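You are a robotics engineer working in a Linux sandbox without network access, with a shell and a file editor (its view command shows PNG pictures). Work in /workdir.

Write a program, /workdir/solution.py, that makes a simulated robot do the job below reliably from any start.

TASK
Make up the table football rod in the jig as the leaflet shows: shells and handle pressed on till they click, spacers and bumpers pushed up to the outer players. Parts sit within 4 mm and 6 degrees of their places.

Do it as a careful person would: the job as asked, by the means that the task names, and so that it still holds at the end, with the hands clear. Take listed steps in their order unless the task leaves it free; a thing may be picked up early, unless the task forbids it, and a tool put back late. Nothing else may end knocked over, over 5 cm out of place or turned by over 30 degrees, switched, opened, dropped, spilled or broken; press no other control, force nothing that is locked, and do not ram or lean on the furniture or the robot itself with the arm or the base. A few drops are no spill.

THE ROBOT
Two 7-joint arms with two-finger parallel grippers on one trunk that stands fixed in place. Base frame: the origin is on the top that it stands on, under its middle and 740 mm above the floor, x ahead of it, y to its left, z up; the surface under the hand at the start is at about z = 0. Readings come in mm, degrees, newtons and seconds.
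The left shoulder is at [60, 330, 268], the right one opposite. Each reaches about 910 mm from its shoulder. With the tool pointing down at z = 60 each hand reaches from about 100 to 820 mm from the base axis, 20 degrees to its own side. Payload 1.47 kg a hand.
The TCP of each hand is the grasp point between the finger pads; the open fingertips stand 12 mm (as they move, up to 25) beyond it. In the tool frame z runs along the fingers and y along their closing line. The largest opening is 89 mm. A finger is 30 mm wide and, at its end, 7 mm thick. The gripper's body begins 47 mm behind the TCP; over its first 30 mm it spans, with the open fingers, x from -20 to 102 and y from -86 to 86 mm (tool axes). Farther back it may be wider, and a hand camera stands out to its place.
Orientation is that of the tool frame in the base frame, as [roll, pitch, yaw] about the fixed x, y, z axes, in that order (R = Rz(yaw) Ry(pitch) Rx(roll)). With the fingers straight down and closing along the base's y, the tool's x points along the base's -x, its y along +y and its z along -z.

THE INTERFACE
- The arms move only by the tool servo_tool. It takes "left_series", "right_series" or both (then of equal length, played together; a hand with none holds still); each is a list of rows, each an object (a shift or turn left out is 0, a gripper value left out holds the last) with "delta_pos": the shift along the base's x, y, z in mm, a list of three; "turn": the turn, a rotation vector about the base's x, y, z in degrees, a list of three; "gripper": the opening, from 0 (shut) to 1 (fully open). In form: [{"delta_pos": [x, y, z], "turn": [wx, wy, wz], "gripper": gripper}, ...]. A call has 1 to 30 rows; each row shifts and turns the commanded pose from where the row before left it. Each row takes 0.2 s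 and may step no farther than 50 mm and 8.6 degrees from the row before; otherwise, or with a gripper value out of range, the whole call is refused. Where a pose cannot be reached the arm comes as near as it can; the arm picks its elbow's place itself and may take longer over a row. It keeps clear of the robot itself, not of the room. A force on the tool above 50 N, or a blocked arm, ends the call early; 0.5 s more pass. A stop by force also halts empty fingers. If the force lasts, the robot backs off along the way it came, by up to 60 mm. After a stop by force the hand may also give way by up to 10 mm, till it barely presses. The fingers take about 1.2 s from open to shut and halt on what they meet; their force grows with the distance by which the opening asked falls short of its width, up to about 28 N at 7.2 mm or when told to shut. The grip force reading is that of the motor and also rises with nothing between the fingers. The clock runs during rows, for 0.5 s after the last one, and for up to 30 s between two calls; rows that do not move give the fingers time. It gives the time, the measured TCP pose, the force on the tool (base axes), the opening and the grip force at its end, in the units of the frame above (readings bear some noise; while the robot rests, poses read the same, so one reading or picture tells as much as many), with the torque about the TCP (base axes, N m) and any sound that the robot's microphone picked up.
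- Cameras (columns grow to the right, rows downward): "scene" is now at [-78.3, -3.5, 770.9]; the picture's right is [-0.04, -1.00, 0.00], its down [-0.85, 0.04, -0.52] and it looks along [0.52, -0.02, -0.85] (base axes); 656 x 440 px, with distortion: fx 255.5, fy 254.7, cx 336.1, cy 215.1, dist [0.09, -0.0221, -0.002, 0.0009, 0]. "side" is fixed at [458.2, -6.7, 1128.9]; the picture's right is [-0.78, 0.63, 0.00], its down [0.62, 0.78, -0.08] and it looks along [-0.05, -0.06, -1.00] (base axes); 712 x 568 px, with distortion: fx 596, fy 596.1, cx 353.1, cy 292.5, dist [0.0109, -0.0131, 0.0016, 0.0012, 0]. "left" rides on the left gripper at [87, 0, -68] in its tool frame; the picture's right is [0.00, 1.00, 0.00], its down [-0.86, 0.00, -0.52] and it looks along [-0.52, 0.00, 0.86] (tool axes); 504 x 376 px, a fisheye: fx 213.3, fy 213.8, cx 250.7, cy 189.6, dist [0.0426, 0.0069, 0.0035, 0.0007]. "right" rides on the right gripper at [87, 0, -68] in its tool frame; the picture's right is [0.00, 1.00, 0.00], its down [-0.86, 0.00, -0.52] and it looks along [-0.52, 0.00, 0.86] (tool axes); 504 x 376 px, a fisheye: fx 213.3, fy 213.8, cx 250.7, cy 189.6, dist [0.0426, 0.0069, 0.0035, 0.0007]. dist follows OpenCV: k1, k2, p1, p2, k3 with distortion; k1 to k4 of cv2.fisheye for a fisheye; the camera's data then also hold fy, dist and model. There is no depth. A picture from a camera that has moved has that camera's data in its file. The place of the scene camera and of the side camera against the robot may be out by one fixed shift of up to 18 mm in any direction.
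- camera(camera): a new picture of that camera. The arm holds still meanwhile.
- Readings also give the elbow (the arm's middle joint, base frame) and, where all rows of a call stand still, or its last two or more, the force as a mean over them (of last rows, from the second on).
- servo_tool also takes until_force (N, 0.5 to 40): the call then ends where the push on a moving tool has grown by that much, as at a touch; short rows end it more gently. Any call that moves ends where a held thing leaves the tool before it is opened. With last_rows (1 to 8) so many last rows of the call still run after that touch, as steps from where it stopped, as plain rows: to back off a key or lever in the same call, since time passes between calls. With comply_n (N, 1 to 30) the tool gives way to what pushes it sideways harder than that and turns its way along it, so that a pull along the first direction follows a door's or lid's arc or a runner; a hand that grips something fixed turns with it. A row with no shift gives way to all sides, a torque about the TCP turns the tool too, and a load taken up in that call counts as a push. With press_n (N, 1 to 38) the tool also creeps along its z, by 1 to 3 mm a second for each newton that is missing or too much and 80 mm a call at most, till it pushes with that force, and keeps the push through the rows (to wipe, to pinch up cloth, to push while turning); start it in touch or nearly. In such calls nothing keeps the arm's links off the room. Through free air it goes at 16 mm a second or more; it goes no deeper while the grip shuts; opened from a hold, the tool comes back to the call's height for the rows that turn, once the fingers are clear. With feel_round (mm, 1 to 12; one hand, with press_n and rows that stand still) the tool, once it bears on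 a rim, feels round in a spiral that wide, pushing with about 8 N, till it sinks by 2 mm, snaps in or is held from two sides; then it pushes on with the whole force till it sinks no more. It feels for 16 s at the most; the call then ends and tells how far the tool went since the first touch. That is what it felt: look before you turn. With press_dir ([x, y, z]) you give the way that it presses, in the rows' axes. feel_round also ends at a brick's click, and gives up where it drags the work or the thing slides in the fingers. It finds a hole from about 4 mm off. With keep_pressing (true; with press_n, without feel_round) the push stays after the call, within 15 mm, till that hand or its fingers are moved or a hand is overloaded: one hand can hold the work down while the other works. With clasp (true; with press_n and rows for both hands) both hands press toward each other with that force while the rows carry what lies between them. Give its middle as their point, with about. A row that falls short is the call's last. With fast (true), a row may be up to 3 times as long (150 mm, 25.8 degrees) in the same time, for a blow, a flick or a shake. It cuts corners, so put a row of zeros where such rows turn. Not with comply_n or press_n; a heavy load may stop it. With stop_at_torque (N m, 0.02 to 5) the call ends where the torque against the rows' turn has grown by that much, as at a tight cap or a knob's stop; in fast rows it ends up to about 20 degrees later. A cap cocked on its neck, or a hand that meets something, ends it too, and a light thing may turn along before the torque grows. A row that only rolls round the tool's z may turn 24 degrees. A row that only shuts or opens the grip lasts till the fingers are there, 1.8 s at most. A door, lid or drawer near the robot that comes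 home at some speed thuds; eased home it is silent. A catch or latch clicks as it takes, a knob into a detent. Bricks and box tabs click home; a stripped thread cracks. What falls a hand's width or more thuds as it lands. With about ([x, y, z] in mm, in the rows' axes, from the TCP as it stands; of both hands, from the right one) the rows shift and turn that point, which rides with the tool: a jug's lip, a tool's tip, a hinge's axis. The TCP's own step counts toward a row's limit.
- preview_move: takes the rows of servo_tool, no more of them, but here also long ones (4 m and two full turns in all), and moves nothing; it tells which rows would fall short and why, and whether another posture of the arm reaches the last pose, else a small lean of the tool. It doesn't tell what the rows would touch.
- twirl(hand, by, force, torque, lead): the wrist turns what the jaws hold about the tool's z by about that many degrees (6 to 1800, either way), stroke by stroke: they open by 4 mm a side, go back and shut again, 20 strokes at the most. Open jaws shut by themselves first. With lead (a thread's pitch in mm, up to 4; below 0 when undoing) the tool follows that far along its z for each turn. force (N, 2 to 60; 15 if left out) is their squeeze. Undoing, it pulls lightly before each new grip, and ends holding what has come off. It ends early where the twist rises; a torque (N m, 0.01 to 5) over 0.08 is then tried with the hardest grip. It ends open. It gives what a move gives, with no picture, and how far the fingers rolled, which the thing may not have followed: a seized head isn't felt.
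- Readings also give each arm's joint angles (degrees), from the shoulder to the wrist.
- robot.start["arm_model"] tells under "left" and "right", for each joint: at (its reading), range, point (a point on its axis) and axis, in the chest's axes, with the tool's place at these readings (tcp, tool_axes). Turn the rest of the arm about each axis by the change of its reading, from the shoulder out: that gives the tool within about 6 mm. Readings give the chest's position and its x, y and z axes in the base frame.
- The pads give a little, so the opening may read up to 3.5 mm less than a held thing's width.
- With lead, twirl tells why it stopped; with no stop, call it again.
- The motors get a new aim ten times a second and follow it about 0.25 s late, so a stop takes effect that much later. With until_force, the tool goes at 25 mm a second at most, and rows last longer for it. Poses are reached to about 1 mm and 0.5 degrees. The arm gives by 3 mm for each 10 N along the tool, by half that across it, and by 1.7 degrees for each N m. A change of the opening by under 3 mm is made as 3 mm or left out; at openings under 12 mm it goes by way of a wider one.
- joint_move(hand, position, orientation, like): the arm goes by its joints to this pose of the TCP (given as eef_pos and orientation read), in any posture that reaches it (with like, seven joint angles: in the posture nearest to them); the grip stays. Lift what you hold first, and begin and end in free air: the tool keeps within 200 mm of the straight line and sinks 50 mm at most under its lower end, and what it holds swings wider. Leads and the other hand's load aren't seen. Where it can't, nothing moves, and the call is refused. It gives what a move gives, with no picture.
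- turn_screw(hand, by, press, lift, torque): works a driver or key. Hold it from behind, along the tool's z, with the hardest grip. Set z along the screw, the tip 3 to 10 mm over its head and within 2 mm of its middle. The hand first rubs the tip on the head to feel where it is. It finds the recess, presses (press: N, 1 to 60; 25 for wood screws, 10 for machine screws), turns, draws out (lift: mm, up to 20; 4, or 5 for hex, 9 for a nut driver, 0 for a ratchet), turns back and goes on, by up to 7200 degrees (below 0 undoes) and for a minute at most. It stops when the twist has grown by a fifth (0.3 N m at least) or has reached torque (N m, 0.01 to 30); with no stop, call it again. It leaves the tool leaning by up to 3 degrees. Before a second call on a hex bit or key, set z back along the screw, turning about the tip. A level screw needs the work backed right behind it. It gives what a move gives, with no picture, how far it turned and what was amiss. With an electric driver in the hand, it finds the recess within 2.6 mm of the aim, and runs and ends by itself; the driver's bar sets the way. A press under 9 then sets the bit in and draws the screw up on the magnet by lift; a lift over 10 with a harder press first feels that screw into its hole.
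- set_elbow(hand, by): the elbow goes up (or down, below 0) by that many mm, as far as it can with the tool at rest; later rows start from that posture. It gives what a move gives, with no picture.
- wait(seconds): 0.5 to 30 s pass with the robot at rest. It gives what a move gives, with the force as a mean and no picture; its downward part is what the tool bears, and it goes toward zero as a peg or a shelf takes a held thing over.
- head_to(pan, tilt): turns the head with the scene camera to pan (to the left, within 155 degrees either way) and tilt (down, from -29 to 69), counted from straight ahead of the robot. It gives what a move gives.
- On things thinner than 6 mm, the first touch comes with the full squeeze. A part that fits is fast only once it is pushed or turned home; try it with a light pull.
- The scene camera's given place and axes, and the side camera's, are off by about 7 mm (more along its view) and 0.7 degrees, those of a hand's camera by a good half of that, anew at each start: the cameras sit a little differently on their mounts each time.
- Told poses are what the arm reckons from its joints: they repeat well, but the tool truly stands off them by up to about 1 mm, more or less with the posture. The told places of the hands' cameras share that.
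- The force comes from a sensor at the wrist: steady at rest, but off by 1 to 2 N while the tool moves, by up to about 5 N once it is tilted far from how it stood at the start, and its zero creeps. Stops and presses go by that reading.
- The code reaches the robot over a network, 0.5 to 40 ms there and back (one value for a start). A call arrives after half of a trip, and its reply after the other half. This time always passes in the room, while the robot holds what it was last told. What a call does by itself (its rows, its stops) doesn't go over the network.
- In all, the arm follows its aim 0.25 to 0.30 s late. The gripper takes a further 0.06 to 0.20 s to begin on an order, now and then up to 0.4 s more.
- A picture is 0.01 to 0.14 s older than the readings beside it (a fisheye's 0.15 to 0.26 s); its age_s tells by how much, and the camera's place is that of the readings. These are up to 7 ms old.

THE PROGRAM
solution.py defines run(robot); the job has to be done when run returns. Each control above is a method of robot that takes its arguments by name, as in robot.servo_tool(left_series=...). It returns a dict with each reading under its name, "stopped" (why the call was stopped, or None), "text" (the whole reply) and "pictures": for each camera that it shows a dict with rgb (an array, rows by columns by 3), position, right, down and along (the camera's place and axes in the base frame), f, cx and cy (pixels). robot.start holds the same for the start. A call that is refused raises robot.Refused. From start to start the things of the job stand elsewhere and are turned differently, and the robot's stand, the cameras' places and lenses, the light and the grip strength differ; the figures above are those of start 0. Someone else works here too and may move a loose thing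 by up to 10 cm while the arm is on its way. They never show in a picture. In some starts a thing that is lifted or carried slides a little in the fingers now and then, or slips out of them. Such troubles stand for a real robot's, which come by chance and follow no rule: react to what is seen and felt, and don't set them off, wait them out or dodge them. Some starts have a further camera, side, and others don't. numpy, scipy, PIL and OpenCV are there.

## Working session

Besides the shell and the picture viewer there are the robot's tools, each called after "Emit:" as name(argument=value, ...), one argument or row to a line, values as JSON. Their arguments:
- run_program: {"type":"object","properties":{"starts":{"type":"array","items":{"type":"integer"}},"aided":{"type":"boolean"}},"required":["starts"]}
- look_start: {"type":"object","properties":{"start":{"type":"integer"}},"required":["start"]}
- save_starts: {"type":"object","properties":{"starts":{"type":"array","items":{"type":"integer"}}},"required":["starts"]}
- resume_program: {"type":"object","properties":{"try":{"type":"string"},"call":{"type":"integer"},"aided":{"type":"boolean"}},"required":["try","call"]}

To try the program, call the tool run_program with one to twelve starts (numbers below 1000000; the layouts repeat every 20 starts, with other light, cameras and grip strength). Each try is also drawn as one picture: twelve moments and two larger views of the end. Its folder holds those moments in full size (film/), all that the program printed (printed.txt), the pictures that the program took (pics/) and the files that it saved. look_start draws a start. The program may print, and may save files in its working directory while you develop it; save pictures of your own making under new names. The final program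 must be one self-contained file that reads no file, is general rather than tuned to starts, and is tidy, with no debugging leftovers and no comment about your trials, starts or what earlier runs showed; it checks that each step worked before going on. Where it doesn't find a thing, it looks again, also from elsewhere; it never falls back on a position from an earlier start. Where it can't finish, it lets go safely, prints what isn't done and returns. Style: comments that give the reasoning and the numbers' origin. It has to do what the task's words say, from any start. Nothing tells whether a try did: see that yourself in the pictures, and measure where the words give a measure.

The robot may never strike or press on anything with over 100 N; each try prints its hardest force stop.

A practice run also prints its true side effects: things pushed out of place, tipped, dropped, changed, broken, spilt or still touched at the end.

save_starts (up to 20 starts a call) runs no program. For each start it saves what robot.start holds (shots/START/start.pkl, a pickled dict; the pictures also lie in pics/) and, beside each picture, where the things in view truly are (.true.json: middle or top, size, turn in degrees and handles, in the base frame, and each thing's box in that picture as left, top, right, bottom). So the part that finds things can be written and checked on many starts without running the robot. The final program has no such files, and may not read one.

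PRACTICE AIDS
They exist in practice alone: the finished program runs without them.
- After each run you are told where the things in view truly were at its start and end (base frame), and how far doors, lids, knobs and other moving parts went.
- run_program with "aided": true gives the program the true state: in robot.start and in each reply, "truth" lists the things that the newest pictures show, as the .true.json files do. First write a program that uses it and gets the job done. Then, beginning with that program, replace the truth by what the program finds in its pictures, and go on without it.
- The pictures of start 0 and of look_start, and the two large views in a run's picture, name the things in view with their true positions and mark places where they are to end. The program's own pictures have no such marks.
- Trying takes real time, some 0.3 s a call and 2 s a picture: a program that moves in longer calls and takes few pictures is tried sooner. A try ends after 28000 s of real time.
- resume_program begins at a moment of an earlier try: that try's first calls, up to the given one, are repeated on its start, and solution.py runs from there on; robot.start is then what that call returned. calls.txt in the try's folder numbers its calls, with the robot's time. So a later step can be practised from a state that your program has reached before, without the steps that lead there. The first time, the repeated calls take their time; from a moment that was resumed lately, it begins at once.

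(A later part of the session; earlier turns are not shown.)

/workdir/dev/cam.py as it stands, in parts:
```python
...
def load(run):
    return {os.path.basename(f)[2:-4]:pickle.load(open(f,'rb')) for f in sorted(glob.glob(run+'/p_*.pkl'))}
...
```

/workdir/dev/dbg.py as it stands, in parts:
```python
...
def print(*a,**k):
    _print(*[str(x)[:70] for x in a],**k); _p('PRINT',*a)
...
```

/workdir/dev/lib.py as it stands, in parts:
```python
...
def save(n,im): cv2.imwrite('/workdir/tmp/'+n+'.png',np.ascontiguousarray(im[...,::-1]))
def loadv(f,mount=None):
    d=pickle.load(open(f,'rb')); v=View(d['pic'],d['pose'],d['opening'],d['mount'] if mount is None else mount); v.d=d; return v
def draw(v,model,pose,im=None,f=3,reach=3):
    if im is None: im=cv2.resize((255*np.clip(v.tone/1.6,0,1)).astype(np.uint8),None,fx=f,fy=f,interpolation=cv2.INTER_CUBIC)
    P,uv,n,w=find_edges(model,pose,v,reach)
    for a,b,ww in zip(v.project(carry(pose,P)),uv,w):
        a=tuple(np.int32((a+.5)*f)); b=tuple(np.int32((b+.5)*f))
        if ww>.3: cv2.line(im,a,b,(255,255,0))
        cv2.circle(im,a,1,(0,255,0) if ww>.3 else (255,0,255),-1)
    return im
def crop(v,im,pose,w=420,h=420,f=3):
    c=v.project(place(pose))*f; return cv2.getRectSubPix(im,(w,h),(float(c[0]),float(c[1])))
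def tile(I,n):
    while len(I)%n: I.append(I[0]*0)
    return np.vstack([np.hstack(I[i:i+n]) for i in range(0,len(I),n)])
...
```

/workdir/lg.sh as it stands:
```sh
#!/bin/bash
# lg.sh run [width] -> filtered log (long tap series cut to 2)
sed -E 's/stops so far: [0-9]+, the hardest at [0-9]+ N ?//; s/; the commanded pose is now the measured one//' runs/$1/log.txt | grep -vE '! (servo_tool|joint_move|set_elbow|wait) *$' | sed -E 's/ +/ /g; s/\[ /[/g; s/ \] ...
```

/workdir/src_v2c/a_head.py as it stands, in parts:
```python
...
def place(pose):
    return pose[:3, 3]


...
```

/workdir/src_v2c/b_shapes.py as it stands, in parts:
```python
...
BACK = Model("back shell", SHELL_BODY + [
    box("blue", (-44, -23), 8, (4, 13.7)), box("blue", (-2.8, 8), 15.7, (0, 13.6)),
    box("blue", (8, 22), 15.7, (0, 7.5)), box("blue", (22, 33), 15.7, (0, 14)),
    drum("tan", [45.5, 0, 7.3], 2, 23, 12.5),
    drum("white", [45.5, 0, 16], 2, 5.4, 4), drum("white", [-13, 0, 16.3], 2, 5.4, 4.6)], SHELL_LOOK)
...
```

Emit:
run_program(
  starts=[100,101,102,103,104,105,106,107,108,109,110,111],
)

```text
start 100: the program ran to its end; ended at 907 s after 501 calls; force stops 0; side effects: none; picture: runs/031_start100/film.png
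truly, at the start (base frame, mm): player back shell middle [306.0, 343.0, 10.0], turned -144.0 degrees; player back shell middle [551.0, 305.0, 10.0], turned 172.0 degrees; player back shell middle [246.0, 196.0, 10.0], turned 16.0 degrees; steel rod middle [366.0, -87.0, 30.0], turned -3.0 degrees; nylon spacer middle [438.0, 7.0, 22.0], turned 90.0 degrees; rubber bumper middle [438.0, -48.0, 25.0], turned 90.0 degrees; nylon spacer middle [436.0, -268.0, 22.0], turned 90.0 degrees; rubber bumper middle [436.0, -323.0, 25.0], turned 90.0 degrees; player front shell middle [251.0, -425.0, 7.0], turned 17.0 degrees; player front shell middle [560.0, -392.0, 7.0], turned -102.0 degrees; player front shell middle [393.0, -526.0, 7.0], turned -180.0 degrees; rod handle middle [437.0, -160.0, 27.0], turned -90.0 degrees; leaflet middle [588.0, -62.0, 133.0], turned -87.0 degrees; rod rest middle [367.0, -85.0, 16.0], turned -93.0 degrees; grooved batten middle [437.0, -158.0, 6.0], turned -90.0 degrees
truly, at the end (base frame, mm): player back shell middle [240.0, 59.0, 34.0], turned -90.0 degrees; player back shell middle [241.0, -239.0, 34.0], turned -90.0 degrees; player back shell middle [240.0, -89.0, 34.0], turned -90.0 degrees; steel rod middle [255.0, -123.0, 38.0], turned 0.0 degrees; nylon spacer middle [255.0, 81.0, 37.0], turned 0.0 degrees; rubber bumper middle [256.0, 100.0, 37.0], turned 0.0 degrees; nylon spacer middle [255.0, -261.0, 37.0], turned 180.0 degrees; rubber bumper middle [255.0, -280.0, 37.0], turned 180.0 degrees; player front shell middle [240.0, -89.0, 45.0], turned -90.0 degrees; player front shell middle [240.0, 59.0, 45.0], turned -90.0 degrees; player front shell middle [240.0, -239.0, 45.0], turned -90.0 degrees; rod handle middle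 [255.0, -393.0, 38.0], turned 180.0 degrees
The rod is made up.

start 101: the program ran to its end; ended at 985 s after 542 calls; force stops 0; side effects: none; picture: runs/031_start101/film.png
truly, at the start (base frame, mm): player back shell middle [492.0, 222.0, 10.0], turned -104.0 degrees; player back shell middle [415.0, 314.0, 10.0], turned 52.0 degrees; player back shell middle [132.0, 165.0, 10.0], turned -58.0 degrees; steel rod middle [319.0, -124.0, 30.0], turned -2.0 degrees; nylon spacer middle [422.0, 81.0, 22.0], turned 86.0 degrees; rubber bumper middle [418.0, 26.0, 25.0], turned 86.0 degrees; nylon spacer middle [401.0, -193.0, 22.0], turned 86.0 degrees; rubber bumper middle [397.0, -248.0, 25.0], turned 86.0 degrees; player front shell middle [292.0, -335.0, 7.0], turned 97.0 degrees; player front shell middle [479.0, -464.0, 7.0], turned 106.0 degrees; player front shell middle [237.0, -629.0, 7.0], turned 4.0 degrees; rod handle middle [409.0, -86.0, 27.0], turned -94.0 degrees; leaflet middle [587.0, -130.0, 133.0], turned -88.0 degrees; grooved batten middle [409.0, -84.0, 6.0], turned -94.0 degrees; rod rest middle [320.0, -121.0, 16.0], turned -92.0 degrees
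truly, at the end (base frame, mm): player back shell middle [190.0, -239.0, 34.0], turned -90.0 degrees; player back shell middle [190.0, 59.0, 34.0], turned -90.0 degrees; player back shell middle [190.0, -89.0, 34.0], turned -90.0 degrees; steel rod middle [205.0, -122.0, 38.0], turned 0.0 degrees; nylon spacer middle [204.0, 81.0, 37.0], turned -180.0 degrees; rubber bumper middle [204.0, 100.0, 37.0], turned 0.0 degrees; nylon spacer middle [205.0, -261.0, 37.0], turned -180.0 degrees; rubber bumper middle [205.0, -280.0, 37.0], turned -180.0 degrees; player front shell middle [189.0, 59.0, 45.0], turned -90.0 degrees; player front shell middle [190.0, -239.0, 45.0], turned -90.0 degrees; player front shell middle [190.0, -89.0, 45.0], turned -90.0 degrees; rod handle middle [205.0, -392.0, 38.0], turned -180.0 degrees
The rod is made up.

start 102: the program ran to its end; ended at 1018 s after 566 calls; force stops 1, the hardest at 50 N; side effects: none; picture: runs/031_start102/film.png
truly, at the start (base frame, mm): player back shell middle [287.0, 316.0, 10.0], turned -79.0 degrees; player back shell middle [452.0, 284.0, 10.0], turned 36.0 degrees; player back shell middle [160.0, 237.0, 10.0], turned -100.0 degrees; steel rod middle [331.0, -19.0, 30.0], turned 1.0 degrees; nylon spacer middle [428.0, 123.0, 22.0], turned 90.0 degrees; rubber bumper middle [427.0, 68.0, 25.0], turned 90.0 degrees; nylon spacer middle [427.0, -152.0, 22.0], turned 90.0 degrees; rubber bumper middle [427.0, -207.0, 25.0], turned 90.0 degrees; player front shell middle [419.0, -409.0, 7.0], turned -38.0 degrees; player front shell middle [225.0, -324.0, 7.0], turned 157.0 degrees; player front shell middle [249.0, -593.0, 7.0], turned 84.0 degrees; rod handle middle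 [427.0, -44.0, 27.0], turned -90.0 degrees; leaflet middle [577.0, -30.0, 133.0], turned -94.0 degrees; grooved batten middle [427.0, -42.0, 6.0], turned -90.0 degrees; rod rest middle [331.0, -17.0, 16.0], turned -89.0 degrees
truly, at the end (base frame, mm): player back shell middle [190.0, 109.0, 34.0], turned -90.0 degrees; player back shell middle [190.0, -189.0, 34.0], turned -90.0 degrees; player back shell middle [190.0, -40.0, 34.0], turned -90.0 degrees; steel rod middle [205.0, -72.0, 38.0], turned 0.0 degrees; nylon spacer middle [205.0, 132.0, 37.0], turned 180.0 degrees; rubber bumper middle [205.0, 151.0, 37.0], turned 180.0 degrees; nylon spacer middle [205.0, -211.0, 37.0], turned 180.0 degrees; rubber bumper middle [205.0, -230.0, 37.0], turned 180.0 degrees; player front shell middle [189.0, 109.0, 45.0], turned -90.0 degrees; player front shell middle [190.0, -189.0, 45.0], turned -90.0 degrees; player front shell middle [190.0, -40.0, 45.0], turned -90.0 degrees; rod handle middle [205.0, -342.0, 38.0], turned 180.0 degrees
Setback: stopped in row 3 (right hand): the force on the tool passed i
Setback: the jaws shut to 0.0 mm, not on the front shell.
The rod is made up.

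start 103: the program ran to its end; ended at 840 s after 287 calls; force stops 0; side effects: none; picture: runs/031_start103/film.png
truly, at the start (base frame, mm): player back shell middle [495.0, 298.0, 10.0], turned -178.0 degrees; player back shell middle [346.0, 311.0, 10.0], turned 141.0 degrees; player back shell middle [219.0, 237.0, 10.0], turned 119.0 degrees; steel rod middle [385.0, -33.0, 30.0], turned -1.0 degrees; nylon spacer middle [507.0, 163.0, 22.0], turned 80.0 degrees; rubber bumper middle [498.0, 109.0, 25.0], turned 80.0 degrees; nylon spacer middle [461.0, -108.0, 22.0], turned 80.0 degrees; rubber bumper middle [452.0, -162.0, 25.0], turned 80.0 degrees; player front shell middle [337.0, -269.0, 7.0], turned 14.0 degrees; player front shell middle [221.0, -355.0, 7.0], turned 61.0 degrees; player front shell middle [528.0, -372.0, 7.0], turned -171.0 degrees; rod handle middle [479.0, -2.0, 27.0], turned -100.0 degrees; rod rest middle [385.0, -31.0, 16.0], turned -91.0 degrees; grooved batten middle [480.0, 0.0, 6.0], turned -100.0 degrees; leaflet middle [650.0, -1.0, 133.0], turned -89.0 degrees
truly, at the end (base frame, mm): player back shell middle [286.0, -93.0, 22.0], turned -87.0 degrees; player back shell middle [346.0, 311.0, 10.0], turned 141.0 degrees; player back shell middle [219.0, 237.0, 10.0], turned 119.0 degrees; steel rod middle [385.0, -33.0, 30.0], turned -1.0 degrees; nylon spacer middle [507.0, 163.0, 22.0], turned 80.0 degrees; rubber bumper middle [498.0, 109.0, 25.0], turned 80.0 degrees; nylon spacer middle [461.0, -108.0, 22.0], turned 80.0 degrees; rubber bumper middle [452.0, -162.0, 25.0], turned 80.0 degrees; player front shell middle [337.0, -269.0, 7.0], turned 14.0 degrees; player front shell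 middle [221.0, -355.0, 7.0], turned 61.0 degrees; player front shell middle [528.0, -372.0, 7.0], turned -171.0 degrees; rod handle middle [479.0, -2.0, 27.0], turned -100.0 degrees
Setback: stopped in row 17 (left hand): the held thing left the tool; 
Setback: no hand could fetch a back shell from where it lay.
Setback: no hand could fetch a back shell from where it lay.
Setback: no hand could fetch a back shell from where it lay.
Setback: no hand could fetch a back shell from where it lay.
Setback: no hand could fetch a back shell from where it lay.
Setback: no hand could fetch a back shell from where it lay.
Setback: no hand could fetch a back shell from where it lay.
Setback: no hand could fetch a back shell from where it lay.
Setback: no hand could fetch a back shell from where it lay.
Setback: no hand could fetch a back shell from where it lay.
Setback: no hand could fetch a back shell from where it lay.
Setback: no hand could fetch a back shell from where it lay.
Setback: no hand could fetch a back shell from where it lay.
Setback: no hand could fetch a back shell from where it lay.
Setback: no hand could fetch a back shell from where it lay.
Setback: no hand could fetch a back shell from where it lay.
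Setback: no hand could fetch a back shell from where it lay.
Setback: no hand could fetch a back shell from where it lay.
Setback: no hand could fetch a back shell from where it lay.
Not done, or not made sure of: the right back shell, the middle back s

start 104: the program ran to its end; ended at 1034 s after 566 calls; force stops 0; side effects: none; picture: runs/031_start104/film.png
truly, at the start (base frame, mm): player back shell middle [519.0, 152.0, 10.0], turned 57.0 degrees; player back shell middle [338.0, 237.0, 10.0], turned 91.0 degrees; player back shell middle [480.0, 273.0, 10.0], turned -84.0 degrees; steel rod middle [355.0, -118.0, 30.0], turned -1.0 degrees; nylon spacer middle [448.0, 58.0, 22.0], turned 92.0 degrees; rubber bumper middle [451.0, 3.0, 25.0], turned 92.0 degrees; nylon spacer middle [459.0, -217.0, 22.0], turned 92.0 degrees; rubber bumper middle [461.0, -272.0, 25.0], turned 92.0 degrees; player front shell middle [266.0, -510.0, 7.0], turned -71.0 degrees; player front shell middle [340.0, -342.0, 7.0], turned -154.0 degrees; player front shell middle [444.0, -572.0, 7.0], turned -123.0 degrees; rod handle middle [455.0, -109.0, 27.0], turned -88.0 degrees; leaflet middle [619.0, -200.0, 133.0], turned -84.0 degrees; rod rest middle [356.0, -115.0, 16.0], turned -91.0 degrees; grooved batten middle [455.0, -107.0, 6.0], turned -88.0 degrees
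truly, at the end (base frame, mm): player back shell middle [241.0, -239.0, 34.0], turned -90.0 degrees; player back shell middle [240.0, -89.0, 34.0], turned -90.0 degrees; player back shell middle [240.0, 59.0, 34.0], turned -90.0 degrees; steel rod middle [255.0, -122.0, 38.0], turned 0.0 degrees; nylon spacer middle [255.0, 82.0, 37.0], turned -180.0 degrees; rubber bumper middle [255.0, 101.0, 37.0], turned 4.0 degrees; nylon spacer middle [255.0, -261.0, 37.0], turned -180.0 degrees; rubber bumper middle [255.0, -280.0, 37.0], turned -180.0 degrees; player front shell middle [240.0, -239.0, 45.0], turned -90.0 degrees; player front shell middle [240.0, -89.0, 45.0], turned -90.0 degrees; player front shell middle [240.0, 59.0, 45.0], turned -90.0 degrees; rod handle middle [255.0, -392.0, 38.0], turned 180.0 degrees
Setback: a back shell does not lie where it did.
Setback: joint_move was refused: it found no way there; nothing moved.
The rod is made up.

start 105: the program ran to its end; ended at 1008 s after 548 calls; force stops 0; side effects: none; picture: runs/031_start105/film.png
truly, at the start (base frame, mm): player back shell middle [161.0, 148.0, 10.0], turned -96.0 degrees; player back shell middle [251.0, 360.0, 10.0], turned 51.0 degrees; player back shell middle [290.0, 237.0, 10.0], turned -59.0 degrees; steel rod middle [327.0, -111.0, 30.0], turned 1.0 degrees; nylon spacer middle [391.0, 102.0, 22.0], turned 95.0 degrees; rubber bumper middle [396.0, 47.0, 25.0], turned 95.0 degrees; nylon spacer middle [415.0, -172.0, 22.0], turned 95.0 degrees; rubber bumper middle [420.0, -227.0, 25.0], turned 95.0 degrees; player front shell middle [310.0, -362.0, 7.0], turned -144.0 degrees; player front shell middle [446.0, -503.0, 7.0], turned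 146.0 degrees; player front shell middle [223.0, -525.0, 7.0], turned 61.0 degrees; rod handle middle [406.0, -64.0, 27.0], turned -85.0 degrees; leaflet middle [558.0, -157.0, 133.0], turned -89.0 degrees; grooved batten middle [405.0, -62.0, 6.0], turned -85.0 degrees; rod rest middle [328.0, -109.0, 16.0], turned -89.0 degrees
truly, at the end (base frame, mm): player back shell middle [190.0, 59.0, 34.0], turned -90.0 degrees; player back shell middle [190.0, -239.0, 34.0], turned -90.0 degrees; player back shell middle [190.0, -89.0, 34.0], turned -90.0 degrees; steel rod middle [204.0, -123.0, 38.0], turned 0.0 degrees; nylon spacer middle [204.0, 82.0, 37.0], turned 0.0 degrees; rubber bumper middle [204.0, 101.0, 37.0], turned 180.0 degrees; nylon spacer middle [205.0, -261.0, 37.0], turned 0.0 degrees; rubber bumper middle [205.0, -280.0, 37.0], turned 180.0 degrees; player front shell middle [190.0, -239.0, 45.0], turned -90.0 degrees; player front shell middle [190.0, -89.0, 45.0], turned -90.0 degrees; player front shell middle [190.0, 59.0, 45.0], turned -90.0 degrees; rod handle middle [205.0, -393.0, 38.0], turned -180.0 degrees
Setback: the back shell has slid too far in the jaws.
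The rod is made up.

start 106: the program ran to its end; ended at 911 s after 499 calls; force stops 0; side effects: none; picture: runs/031_start106/film.png
truly, at the start (base frame, mm): player back shell middle [188.0, 269.0, 10.0], turned 59.0 degrees; player back shell middle [481.0, 239.0, 10.0], turned -99.0 degrees; player back shell middle [498.0, 339.0, 10.0], turned 147.0 degrees; steel rod middle [352.0, -18.0, 30.0], turned -2.0 degrees; nylon spacer middle [462.0, 115.0, 22.0], turned 96.0 degrees; rubber bumper middle [468.0, 60.0, 25.0], turned 96.0 degrees; nylon spacer middle [491.0, -158.0, 22.0], turned 96.0 degrees; rubber bumper middle [497.0, -213.0, 25.0], turned 96.0 degrees; player front shell middle [488.0, -326.0, 7.0], turned -109.0 degrees; player front shell middle [290.0, -309.0, 7.0], turned 106.0 degrees; player front shell middle [307.0, -415.0, 7.0], turned -151.0 degrees; rod handle middle [480.0, -51.0, 27.0], turned -84.0 degrees; leaflet middle [647.0, -25.0, 133.0], turned -92.0 degrees; grooved batten middle [480.0, -49.0, 6.0], turned -84.0 degrees; rod rest middle [353.0, -16.0, 16.0], turned -92.0 degrees
truly, at the end (base frame, mm): player back shell middle [240.0, 11.0, 34.0], turned -90.0 degrees; player back shell middle [241.0, -139.0, 34.0], turned -90.0 degrees; player back shell middle [240.0, 159.0, 34.0], turned -90.0 degrees; steel rod middle [255.0, -21.0, 38.0], turned 0.0 degrees; nylon spacer middle [255.0, 183.0, 37.0], turned -180.0 degrees; rubber bumper middle [255.0, 202.0, 37.0], turned 0.0 degrees; nylon spacer middle [255.0, -161.0, 37.0], turned 180.0 degrees; rubber bumper middle [255.0, -180.0, 37.0], turned -180.0 degrees; player front shell middle [240.0, 159.0, 45.0], turned -90.0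 degrees; player front shell middle [240.0, 11.0, 45.0], turned -90.0 degrees; player front shell middle [240.0, -139.0, 45.0], turned -90.0 degrees; rod handle middle [255.0, -291.0, 38.0], turned 180.0 degrees
The rod is made up.

start 107: the program ran to its end; ended at 938 s after 524 calls; force stops 0; side effects: none; picture: runs/031_start107/film.png
truly, at the start (base frame, mm): player back shell middle [450.0, 331.0, 10.0], turned -87.0 degrees; player back shell middle [315.0, 190.0, 10.0], turned -89.0 degrees; player back shell middle [194.0, 330.0, 10.0], turned 64.0 degrees; steel rod middle [357.0, -169.0, 30.0], turned 0.0 degrees; nylon spacer middle [420.0, 6.0, 22.0], turned 90.0 degrees; rubber bumper middle [419.0, -49.0, 25.0], turned 90.0 degrees; nylon spacer middle [418.0, -269.0, 22.0], turned 90.0 degrees; rubber bumper middle [418.0, -324.0, 25.0], turned 90.0 degrees; player front shell middle [419.0, -443.0, 7.0], turned -134.0 degrees; player front shell middle [343.0, -643.0, 7.0], turned -142.0 degrees; player front shell middle [292.0, -462.0, 7.0], turned -116.0 degrees; rod handle middle [419.0, -161.0, 27.0], turned -90.0 degrees; grooved batten middle [419.0, -159.0, 6.0], turned -90.0 degrees; rod rest middle [357.0, -166.0, 16.0], turned -90.0 degrees; leaflet middle [610.0, -233.0, 133.0], turned -95.0 degrees
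truly, at the end (base frame, mm): player back shell middle [240.0, -239.0, 34.0], turned -90.0 degrees; player back shell middle [240.0, 59.0, 34.0], turned -90.0 degrees; player back shell middle [240.0, -89.0, 34.0], turned -90.0 degrees; steel rod middle [255.0, -120.0, 38.0], turned 0.0 degrees; nylon spacer middle [254.0, 83.0, 37.0], turned 0.0 degrees; rubber bumper middle [254.0, 102.0, 37.0], turned -180.0 degrees; nylon spacer middle [255.0, -261.0, 37.0], turned 180.0 degrees; rubber bumper middle [255.0, -280.0, 37.0], turned 180.0 degrees; player front shell middle [239.0, 59.0, 45.0], turned -90.0 degrees; player front shell middle [240.0, -89.0, 45.0], turned -90.0 degrees; player front shell middle [240.0, -239.0, 45.0], turned -90.0 degrees; rod handle middle [256.0, -390.0, 38.0], turned -180.0 degrees
Setback: a front shell does not lie where it did.
The rod is made up.

start 108: the program ran to its end; ended at 1010 s after 544 calls; force stops 0; side effects: none; picture: runs/031_start108/film.png
truly, at the start (base frame, mm): player back shell middle [504.0, 167.0, 10.0], turned 82.0 degrees; player back shell middle [137.0, 198.0, 10.0], turned 76.0 degrees; player back shell middle [246.0, 196.0, 10.0], turned -3.0 degrees; steel rod middle [311.0, -123.0, 30.0], turned 0.0 degrees; nylon spacer middle [430.0, 17.0, 22.0], turned 91.0 degrees; rubber bumper middle [431.0, -38.0, 25.0], turned 91.0 degrees; nylon spacer middle [436.0, -257.0, 22.0], turned 91.0 degrees; rubber bumper middle [437.0, -312.0, 25.0], turned 91.0 degrees; player front shell middle [238.0, -519.0, 7.0], turned 87.0 degrees; player front shell middle [437.0, -424.0, 7.0], turned -84.0 degrees; player front shell middle [425.0, -559.0, 7.0], turned 78.0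 degrees; rod handle middle [433.0, -150.0, 27.0], turned -89.0 degrees; leaflet middle [573.0, -132.0, 133.0], turned -90.0 degrees; grooved batten middle [433.0, -148.0, 6.0], turned -89.0 degrees; rod rest middle [312.0, -120.0, 16.0], turned -90.0 degrees
truly, at the end (base frame, mm): player back shell middle [190.0, -89.0, 34.0], turned -90.0 degrees; player back shell middle [190.0, -239.0, 34.0], turned -90.0 degrees; player back shell middle [190.0, 59.0, 34.0], turned -90.0 degrees; steel rod middle [205.0, -122.0, 38.0], turned 0.0 degrees; nylon spacer middle [206.0, 82.0, 37.0], turned 180.0 degrees; rubber bumper middle [206.0, 101.0, 37.0], turned -180.0 degrees; nylon spacer middle [205.0, -261.0, 37.0], turned -180.0 degrees; rubber bumper middle [205.0, -280.0, 37.0], turned 180.0 degrees; player front shell middle [190.0, -89.0, 45.0], turned -90.0 degrees; player front shell middle [190.0, 59.0, 45.0], turned -90.0 degrees; player front shell middle [190.0, -239.0, 45.0], turned -90.0 degrees; rod handle middle [204.0, -392.0, 38.0], turned 180.0 degrees
The rod is made up.

start 109: the program ran to its end; ended at 1004 s after 574 calls; force stops 0; side effects: none; picture: runs/031_start109/film.png
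truly, at the start (base frame, mm): player back shell middle [410.0, 282.0, 10.0], turned -102.0 degrees; player back shell middle [427.0, 176.0, 10.0], turned -80.0 degrees; player back shell middle [245.0, 143.0, 10.0], turned 136.0 degrees; steel rod middle [373.0, -172.0, 30.0], turned 0.0 degrees; nylon spacer middle [482.0, 27.0, 22.0], turned 88.0 degrees; rubber bumper middle [480.0, -28.0, 25.0], turned 88.0 degrees; nylon spacer middle [470.0, -248.0, 22.0], turned 88.0 degrees; rubber bumper middle [468.0, -303.0, 25.0], turned 88.0 degrees; player front shell middle [275.0, -535.0, 7.0], turned -117.0 degrees; player front shell middle [317.0, -394.0, 7.0], turned 111.0 degrees; player front shell middle [498.0, -636.0, 7.0], turned 60.0 degrees; rod handle middle [475.0, -140.0, 27.0], turned -92.0 degrees; leaflet middle [639.0, -227.0, 133.0], turned -95.0 degrees; rod rest middle [373.0, -170.0, 16.0], turned -90.0 degrees; grooved batten middle [475.0, -138.0, 6.0], turned -92.0 degrees
truly, at the end (base frame, mm): player back shell middle [240.0, -139.0, 34.0], turned -90.0 degrees; player back shell middle [240.0, -289.0, 34.0], turned -90.0 degrees; player back shell middle [241.0, 9.0, 34.0], turned -90.0 degrees; steel rod middle [255.0, -172.0, 38.0], turned 0.0 degrees; nylon spacer middle [256.0, 32.0, 37.0], turned 0.0 degrees; rubber bumper middle [256.0, 51.0, 37.0], turned 0.0 degrees; nylon spacer middle [255.0, -311.0, 37.0], turned 180.0 degrees; rubber bumper middle [254.0, -330.0, 37.0], turned 180.0 degrees; player front shell middle [240.0, -289.0, 45.0], turned -90.0 degrees; player front shell middle [240.0, -139.0, 45.0], turned -90.0 degrees; player front shell middle [240.0, 9.0, 45.0], turned -90.0 degrees; rod handle middle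 [254.0, -442.0, 38.0], turned 180.0 degrees
Setback: stopped in row 4 (left hand): the held thing left the tool; t
Setback: stopped in row 11 (right hand): the held thing left the tool;
The rod is made up.

start 110: the program ran to its end; ended at 1063 s after 582 calls; force stops 0; side effects: none; picture: runs/031_start110/film.png
truly, at the start (base frame, mm): player back shell middle [202.0, 264.0, 10.0], turned 174.0 degrees; player back shell middle [304.0, 252.0, 10.0], turned -147.0 degrees; player back shell middle [498.0, 135.0, 10.0], turned 75.0 degrees; steel rod middle [333.0, -160.0, 30.0], turned 1.0 degrees; nylon spacer middle [399.0, 18.0, 22.0], turned 92.0 degrees; rubber bumper middle [401.0, -37.0, 25.0], turned 92.0 degrees; nylon spacer middle [408.0, -257.0, 22.0], turned 92.0 degrees; rubber bumper middle [410.0, -312.0, 25.0], turned 92.0 degrees; player front shell middle [275.0, -378.0, 7.0], turned 121.0 degrees; player front shell middle [287.0, -508.0, 7.0], turned -83.0 degrees; player front shell middle [255.0, -653.0, 7.0], turned -121.0 degrees; rod handle middle [405.0, -149.0, 27.0], turned -88.0 degrees; leaflet middle [552.0, -156.0, 133.0], turned -92.0 degrees; grooved batten middle [405.0, -147.0, 6.0], turned -88.0 degrees; rod rest middle [334.0, -157.0, 16.0], turned -89.0 degrees
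truly, at the end (base frame, mm): player back shell middle [191.0, -239.0, 34.0], turned -90.0 degrees; player back shell middle [190.0, 59.0, 34.0], turned -90.0 degrees; player back shell middle [190.0, -89.0, 34.0], turned -90.0 degrees; steel rod middle [205.0, -122.0, 38.0], turned 0.0 degrees; nylon spacer middle [205.0, 82.0, 37.0], turned 180.0 degrees; rubber bumper middle [206.0, 101.0, 37.0], turned 0.0 degrees; nylon spacer middle [205.0, -261.0, 37.0], turned 180.0 degrees; rubber bumper middle [205.0, -280.0, 37.0], turned 180.0 degrees; player front shell middle [190.0, 59.0, 45.0], turned -90.0 degrees; player front shell middle [190.0, -239.0, 45.0], turned -90.0 degrees; player front shell middle [190.0, -89.0, 45.0], turned -90.0 degrees; rod handle middle [205.0, -392.0, 38.0], turned 180.0 degrees
Setback: stopped in row 5 (left hand): the held thing left the tool; t
Setback: stopped in row 5 (left hand): the held thing left the tool; t
The rod is made up.

start 111: the program ran to its end; ended at 919 s after 512 calls; force stops 0; side effects: none; picture: runs/031_start111/film.png
truly, at the start (base frame, mm): player back shell middle [403.0, 352.0, 10.0], turned 0.0 degrees; player back shell middle [219.0, 186.0, 10.0], turned -36.0 degrees; player back shell middle [477.0, 184.0, 10.0], turned -97.0 degrees; steel rod middle [352.0, -82.0, 30.0], turned -1.0 degrees; nylon spacer middle [448.0, 52.0, 22.0], turned 86.0 degrees; rubber bumper middle [444.0, -3.0, 25.0], turned 86.0 degrees; nylon spacer middle [429.0, -222.0, 22.0], turned 86.0 degrees; rubber bumper middle [425.0, -277.0, 25.0], turned 86.0 degrees; player front shell middle [181.0, -397.0, 7.0], turned 133.0 degrees; player front shell middle [454.0, -506.0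, 7.0], turned -89.0 degrees; player front shell middle [437.0, -591.0, 7.0], turned -88.0 degrees; rod handle middle [437.0, -114.0, 27.0], turned -94.0 degrees; leaflet middle [634.0, -234.0, 133.0], turned -96.0 degrees; rod rest middle [353.0, -79.0, 16.0], turned -91.0 degrees; grooved batten middle [437.0, -112.0, 6.0], turned -94.0 degrees
truly, at the end (base frame, mm): player back shell middle [240.0, 59.0, 34.0], turned -90.0 degrees; player back shell middle [240.0, -90.0, 34.0], turned -90.0 degrees; player back shell middle [240.0, -239.0, 34.0], turned -90.0 degrees; steel rod middle [254.0, -121.0, 38.0], turned 0.0 degrees; nylon spacer middle [255.0, 82.0, 37.0], turned 0.0 degrees; rubber bumper middle [255.0, 101.0, 37.0], turned 180.0 degrees; nylon spacer middle [254.0, -261.0, 37.0], turned 180.0 degrees; rubber bumper middle [254.0, -280.0, 37.0], turned -180.0 degrees; player front shell middle [239.0, -239.0, 45.0], turned -90.0 degrees; player front shell middle [239.0, 59.0, 45.0], turned -90.0 degrees; player front shell middle [239.0, -90.0, 45.0], turned -90.0 degrees; rod handle middle [253.0, -391.0, 38.0], turned 180.0 degrees
The rod is made up.
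```

```bash
cd /workdir; ./lg.sh 031_start103 170 | head -12; echo; ./lg.sh 031_start102 230 | grep -n -B12 -A12 "passed" | cut -c1-230 | head -50
```

```text
c65 seen lea bat rod ba[347 311]/-130:0.98 fr[338 -269]/104:0.96 ba[221 237]/-151:0.95 fr[222 -356]/150:0.94 ba[494 299]/-85:0.92 fr[527 -373]/-80:0.91 ba[368 -246]/150:0
c73 STUDY handle [22, 23, 24] [477.6 -1.6 26.5] -> ha [478.9 -1.9 26.1] up [0 0 1] 
c76 TAKE left back cost 29 w 31.6 [494.3 298.7 0] tw -85/0 -> [239.7 -139.8 24] tw -0/0
c79 fit locate back [25] [1.8 -0.1 0 0 0 0] share 0.94 pres 0.79 
c79 fit locate back [25] [-0.8 -0.7 0 0 0 -1.4] share 0.94 pres 0.79 
c84 ! servo_tool stopped in row 17 (left hand): the held thing left the tool
c84 openings 0.0 88.8
c84 PRINT Setback: stopped in row 17 (left hand): the held thing left the tool.
c95 STUDY back [26, 27, 28] [240.6 -137.4 38] -> ba [287.2 -93.5 12] up [0 -0.1 1] 
c95 PRINT Setback: no hand could fetch a back from where it lay.
c105 STUDY back [29, 30, 31] [287.2 -93.5 12] -> ba [286.9 -93.5 12.2] up [0 0 1] 
c105 PRINT Setback: no hand could fetch a back from where it lay.

28-c180 fit locate rod [38] [-1.3 0.3 0 0 0 -0.2] share 0.80 pres 0.57 
29-c180 fit locate rod [38] [-1.8 0.4 0 0 0 -0.2] share 0.80 pres 0.62 
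30-c188 feel lay l [0 0 -24] -> True went [-0.6 -0.9 -20.1] at [204.2 -87.2 49.7] F [-0.2 0.3 -1.7] g 13.7
31-c195 fit inspect rod [39, 40] [-0.5 1.1 -1.3 0 0 -0.1] share 0.64 pres 0.71 
32-c201 TAKE right front cost 30 w 25.6 [249.8 -591 0] tw 174/0 -> [189.5 -40 38] tw 0/0
33-c204 fit locate front [41] [1.5 0.1 0.2 0 -0.1 -0.7] share 0.98 pres 0.80 
34-c204 fit locate front [41] [-1.2 1.9 0.2 0 -0.1 0.3] share 0.98 pres 0.80 
35-c211 fit see_load front [42] [0.4 -0.1 -0.4 0 -0.5 0.3] share 0.87 pres 0.73 
36-c213 feel lay r [0 0 -16] -> True went [0.2 -0.4 -8.5] at [168.5 -40.4 68.3] F [0 -0.2 -0.4] g 26.1
37-c215 feel lay r [0 0 -16] -> True went [0.2 -0.1 -10.4] at [167.5 -41.1 66.4] F [0.5 -0.2 0.6] g 26.1
38-c224 fit inspect front [43, 44] [-0.6 -0.8 1.1 0 -1.5 0.6] share 0.87 pres 0.74 
39-c229 feel push r [0 0 -13.6] -> True went [0.3 0 -7.1] at [205.8 -40 77.4] F [0.3 0.1 0.6] g 0.0
40:c231 ! servo_tool heard: snap stopped in row 3 (right hand): the force on the tool passed its limit at 50 N (the readings are from after the stop) 18
41-c232 PUSH the middle front short 0.5 snapped True tw 45/0 seat-truth 
42:c232 PRINT Setback: stopped in row 3 (right hand): the force on the tool passed its limit at 50 N (the readings are from after the stop).
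43-c242 fit inspect front [45, 46] [0.2 -0.6 -0.4 0.1 -0.3 0] share 0.89 pres 0.76 
44-c247 TAKE right front cost 29 w 25.6 [418.5 -408.9 0] tw 52/0 -> [189.5 110 38] tw 0/0
45-c250 fit locate front [47] [1.3 0.2 0.1 0 -0.2 0] share 0.98 pres 0.77 
46-c250 fit locate front [47] [-1.6 -0.2 0 0 -0.2 0.2] share 0.98 pres 0.77 
47-c254 PRINT Setback: the jaws shut to 0.0 mm, not on the front.
48-c266 STUDY front [48, 49, 50] [418.5 -408.9 0] -> fr [383.9 -345.6 0.2] up [0 0 1] 
49-c269 TAKE right front cost 26 w 25.6 [383.9 -345.6 0] tw 51/0 -> [189.5 110 38] tw 0/0
50-c273 fit locate front [51] [1.6 -0.1 0.1 0 -0.1 -0.3] share 0.98 pres 0.79 
51-c273 fit locate front [51] [-1.8 0.3 0 0 -0.1 0.2] share 0.98 pres 0.79 
52-c280 fit see_load front [52] [0.2 -0.2 -0.2 0 -0.1 0.3] share 0.87 pres 0.71 
53-c282 feel lay r [0 0 -16] -> True went [0 0.2 -11] at [168.8 110.2 67.1] F [0.2 0 0.7] g 26.1
54-c291 fit inspect front [53, 54] [0.1 0 1 0 -1.5 0.4] share 0.87 pres 0.74 
```

```bash
cd /workdir; ./lg.sh 031_start104 170 | grep -B5 -A4 "refused"; echo; ./lg.sh 031_start105 170 | grep -B4 -A4 "slid too"; grep -h "PUSH the .* front" runs/02[279]*/log.txt runs/031*/log.txt | sed -E 's/.*short ([-0-9.]+).*/\1/' | sort -n | uniq -c | awk '{printf "%s:%s ",$2,$1}'; grep -n -B3 -A1 -i "refus" runs/031_start104/calls.txt | cut -c1-260 | head; tail -3 runs/031_start104/calls.txt | cut -c1-200
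```

```text
c167 feel lay l [0 0 -16] -> True went [0.5 -0.4 -11.9] at [253.8 59.3 51.9] F [-0.3 -0.2 0.5] g 32.0
c175 fit inspect back [41, 42] [0.3 -0.6 0.3 0 -0.7 -0.3] share 0.86 pres 0.77 
c179 TAKE right rod cost 15 w 14 [355.9 -84.8 30] tw 89/0 -> [255 -90.1 38] tw 90/0
c183 fit locate rod [43] [0.2 0.1 0 0 0 -0.5] share 0.97 pres 0.88 
c183 fit locate rod [43] [-0.7 -0.5 0 0 0 -0.4] share 0.96 pres 0.88 
c190 PRINT Setback: joint_move was refused: it found no way there; nothing moved.
c195 feel set_down r [0 0 -30] -> True went [0.2 0.4 -25] at [355.2 -131.2 42.2] F [-0.1 0 -2.6] g 13.7
c205 STUDY rod [44, 45, 46] [355.8 -85.4 30] -> ro [355.7 -84.5 29.4] up [0 0 1] 
c209 fit inspect back [47, 48] [0.5 -0.2 0.5 0 -0.5 -0.1] share 0.83 pres 0.78 
c213 fit inspect back [49, 50] [0.1 0.1 0.7 0.1 -0.4 -0.2] share 0.85 pres 0.77 

c126 TAKE right back cost 22 w 31.6 [161 147.5 0] tw -5/0 -> [189.9 -90 24] tw -0/0
c129 fit locate back [30] [1.4 -1 -0.1 0 0 -0.9] share 0.36 pres 0.37 
c129 fit locate back [30] [-6.1 2.1 -0.1 0 -0.2 -1.2] share 0.78 pres 0.67 
c136 fit see_load back [31] [1.1 -0.1 -4.5 0 -9.9 -0.2] share 0.13 pres 0.24 
c136 PRINT Setback: the back has slid too far in the jaws.
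c140 feel set_down r [0 0 -30] -> True went [0.2 0 -25.2] at [146.9 157.5 27.8] F [0.2 -0.3 0.5] g 32.3
c151 STUDY back [32, 33, 34] [133.6 158.9 0] -> ba [112.3 161.8 0.9] up [0 0 1] 
c157 fit inspect back [35, 36] [0.8 0.2 0.6 0.1 -0.4 -0.1] share 0.80 pres 0.73 
c160 TAKE left back cost 20 w 31.6 [291.3 236.3 0] tw 32/0 -> [189.9 -90 24] tw -0/0
0.1:1 0.3:3 0.4:4 0.5:12 0.6:16 0.7:14 0.8:23 0.9:21 1.0:14 1.1:8 1.2:1 1.3:3 1.4:2 1.5:1 563 1029.3 s servo_tool
564 1032.7 s servo_tool
565 1034.1 s servo_tool
```

```bash
cd /workdir/dev; cat > /tmp/v1.py <<'EOF'
from lib import *
R='/workdir/runs/031_start105/'
F=pickle.load(open(R+'fits.pkl','rb')); I=[]
for who,m,pose,ns,res,share in F:
    if ns[0] in (30,31) and (share>.5 or who!='locate'):
        v=loadv(R+'v_%03d.pkl'%ns[0]); im=draw(v,BACK,res); I.append(crop(v,im,res,700,700)); print(who,place(pose),place(res),share,v.d['pic'].get('age_s'))
save('a',tile(I,2))
EOF
PYTHONPATH=. python3 /tmp/v1.py
```

```text
Traceback (most recent call last):
  File "/tmp/v1.py", line 1, in <module>
    from lib import *
  File "/workdir/dev/lib.py", line 2, in <module>
    exec(''.join(open(f).read() for f in sorted(glob.glob('/workdir/src/*.py'))))
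    ~~~~^^^^^^^^^^^^^^^^^^^^^^^^^^^^^^^^^^^^^^^^^^^^^^^^^^^^^^^^^^^^^^^^^^^^^^^^^
  File "<string>", line 17, in <module>
ModuleNotFoundError: No module named 'cv2'
```

View /workdir/tmp/a.png

```text
The path /workdir/tmp/a.png does not exist. Please provide a valid path.
```

```bash
cd /workdir/dev; echo $PYTHONPATH; cp /tmp/v1.py v1.py; python3 v1.py
```

```text
locate [139.55 156.25   0.  ] [133.61 158.87  -0.07] 0.7836879432624113 0.188
see_load [190.32 -91.36  54.07] [191.37 -91.45  49.58] 0.12962962962962962 0.186
```

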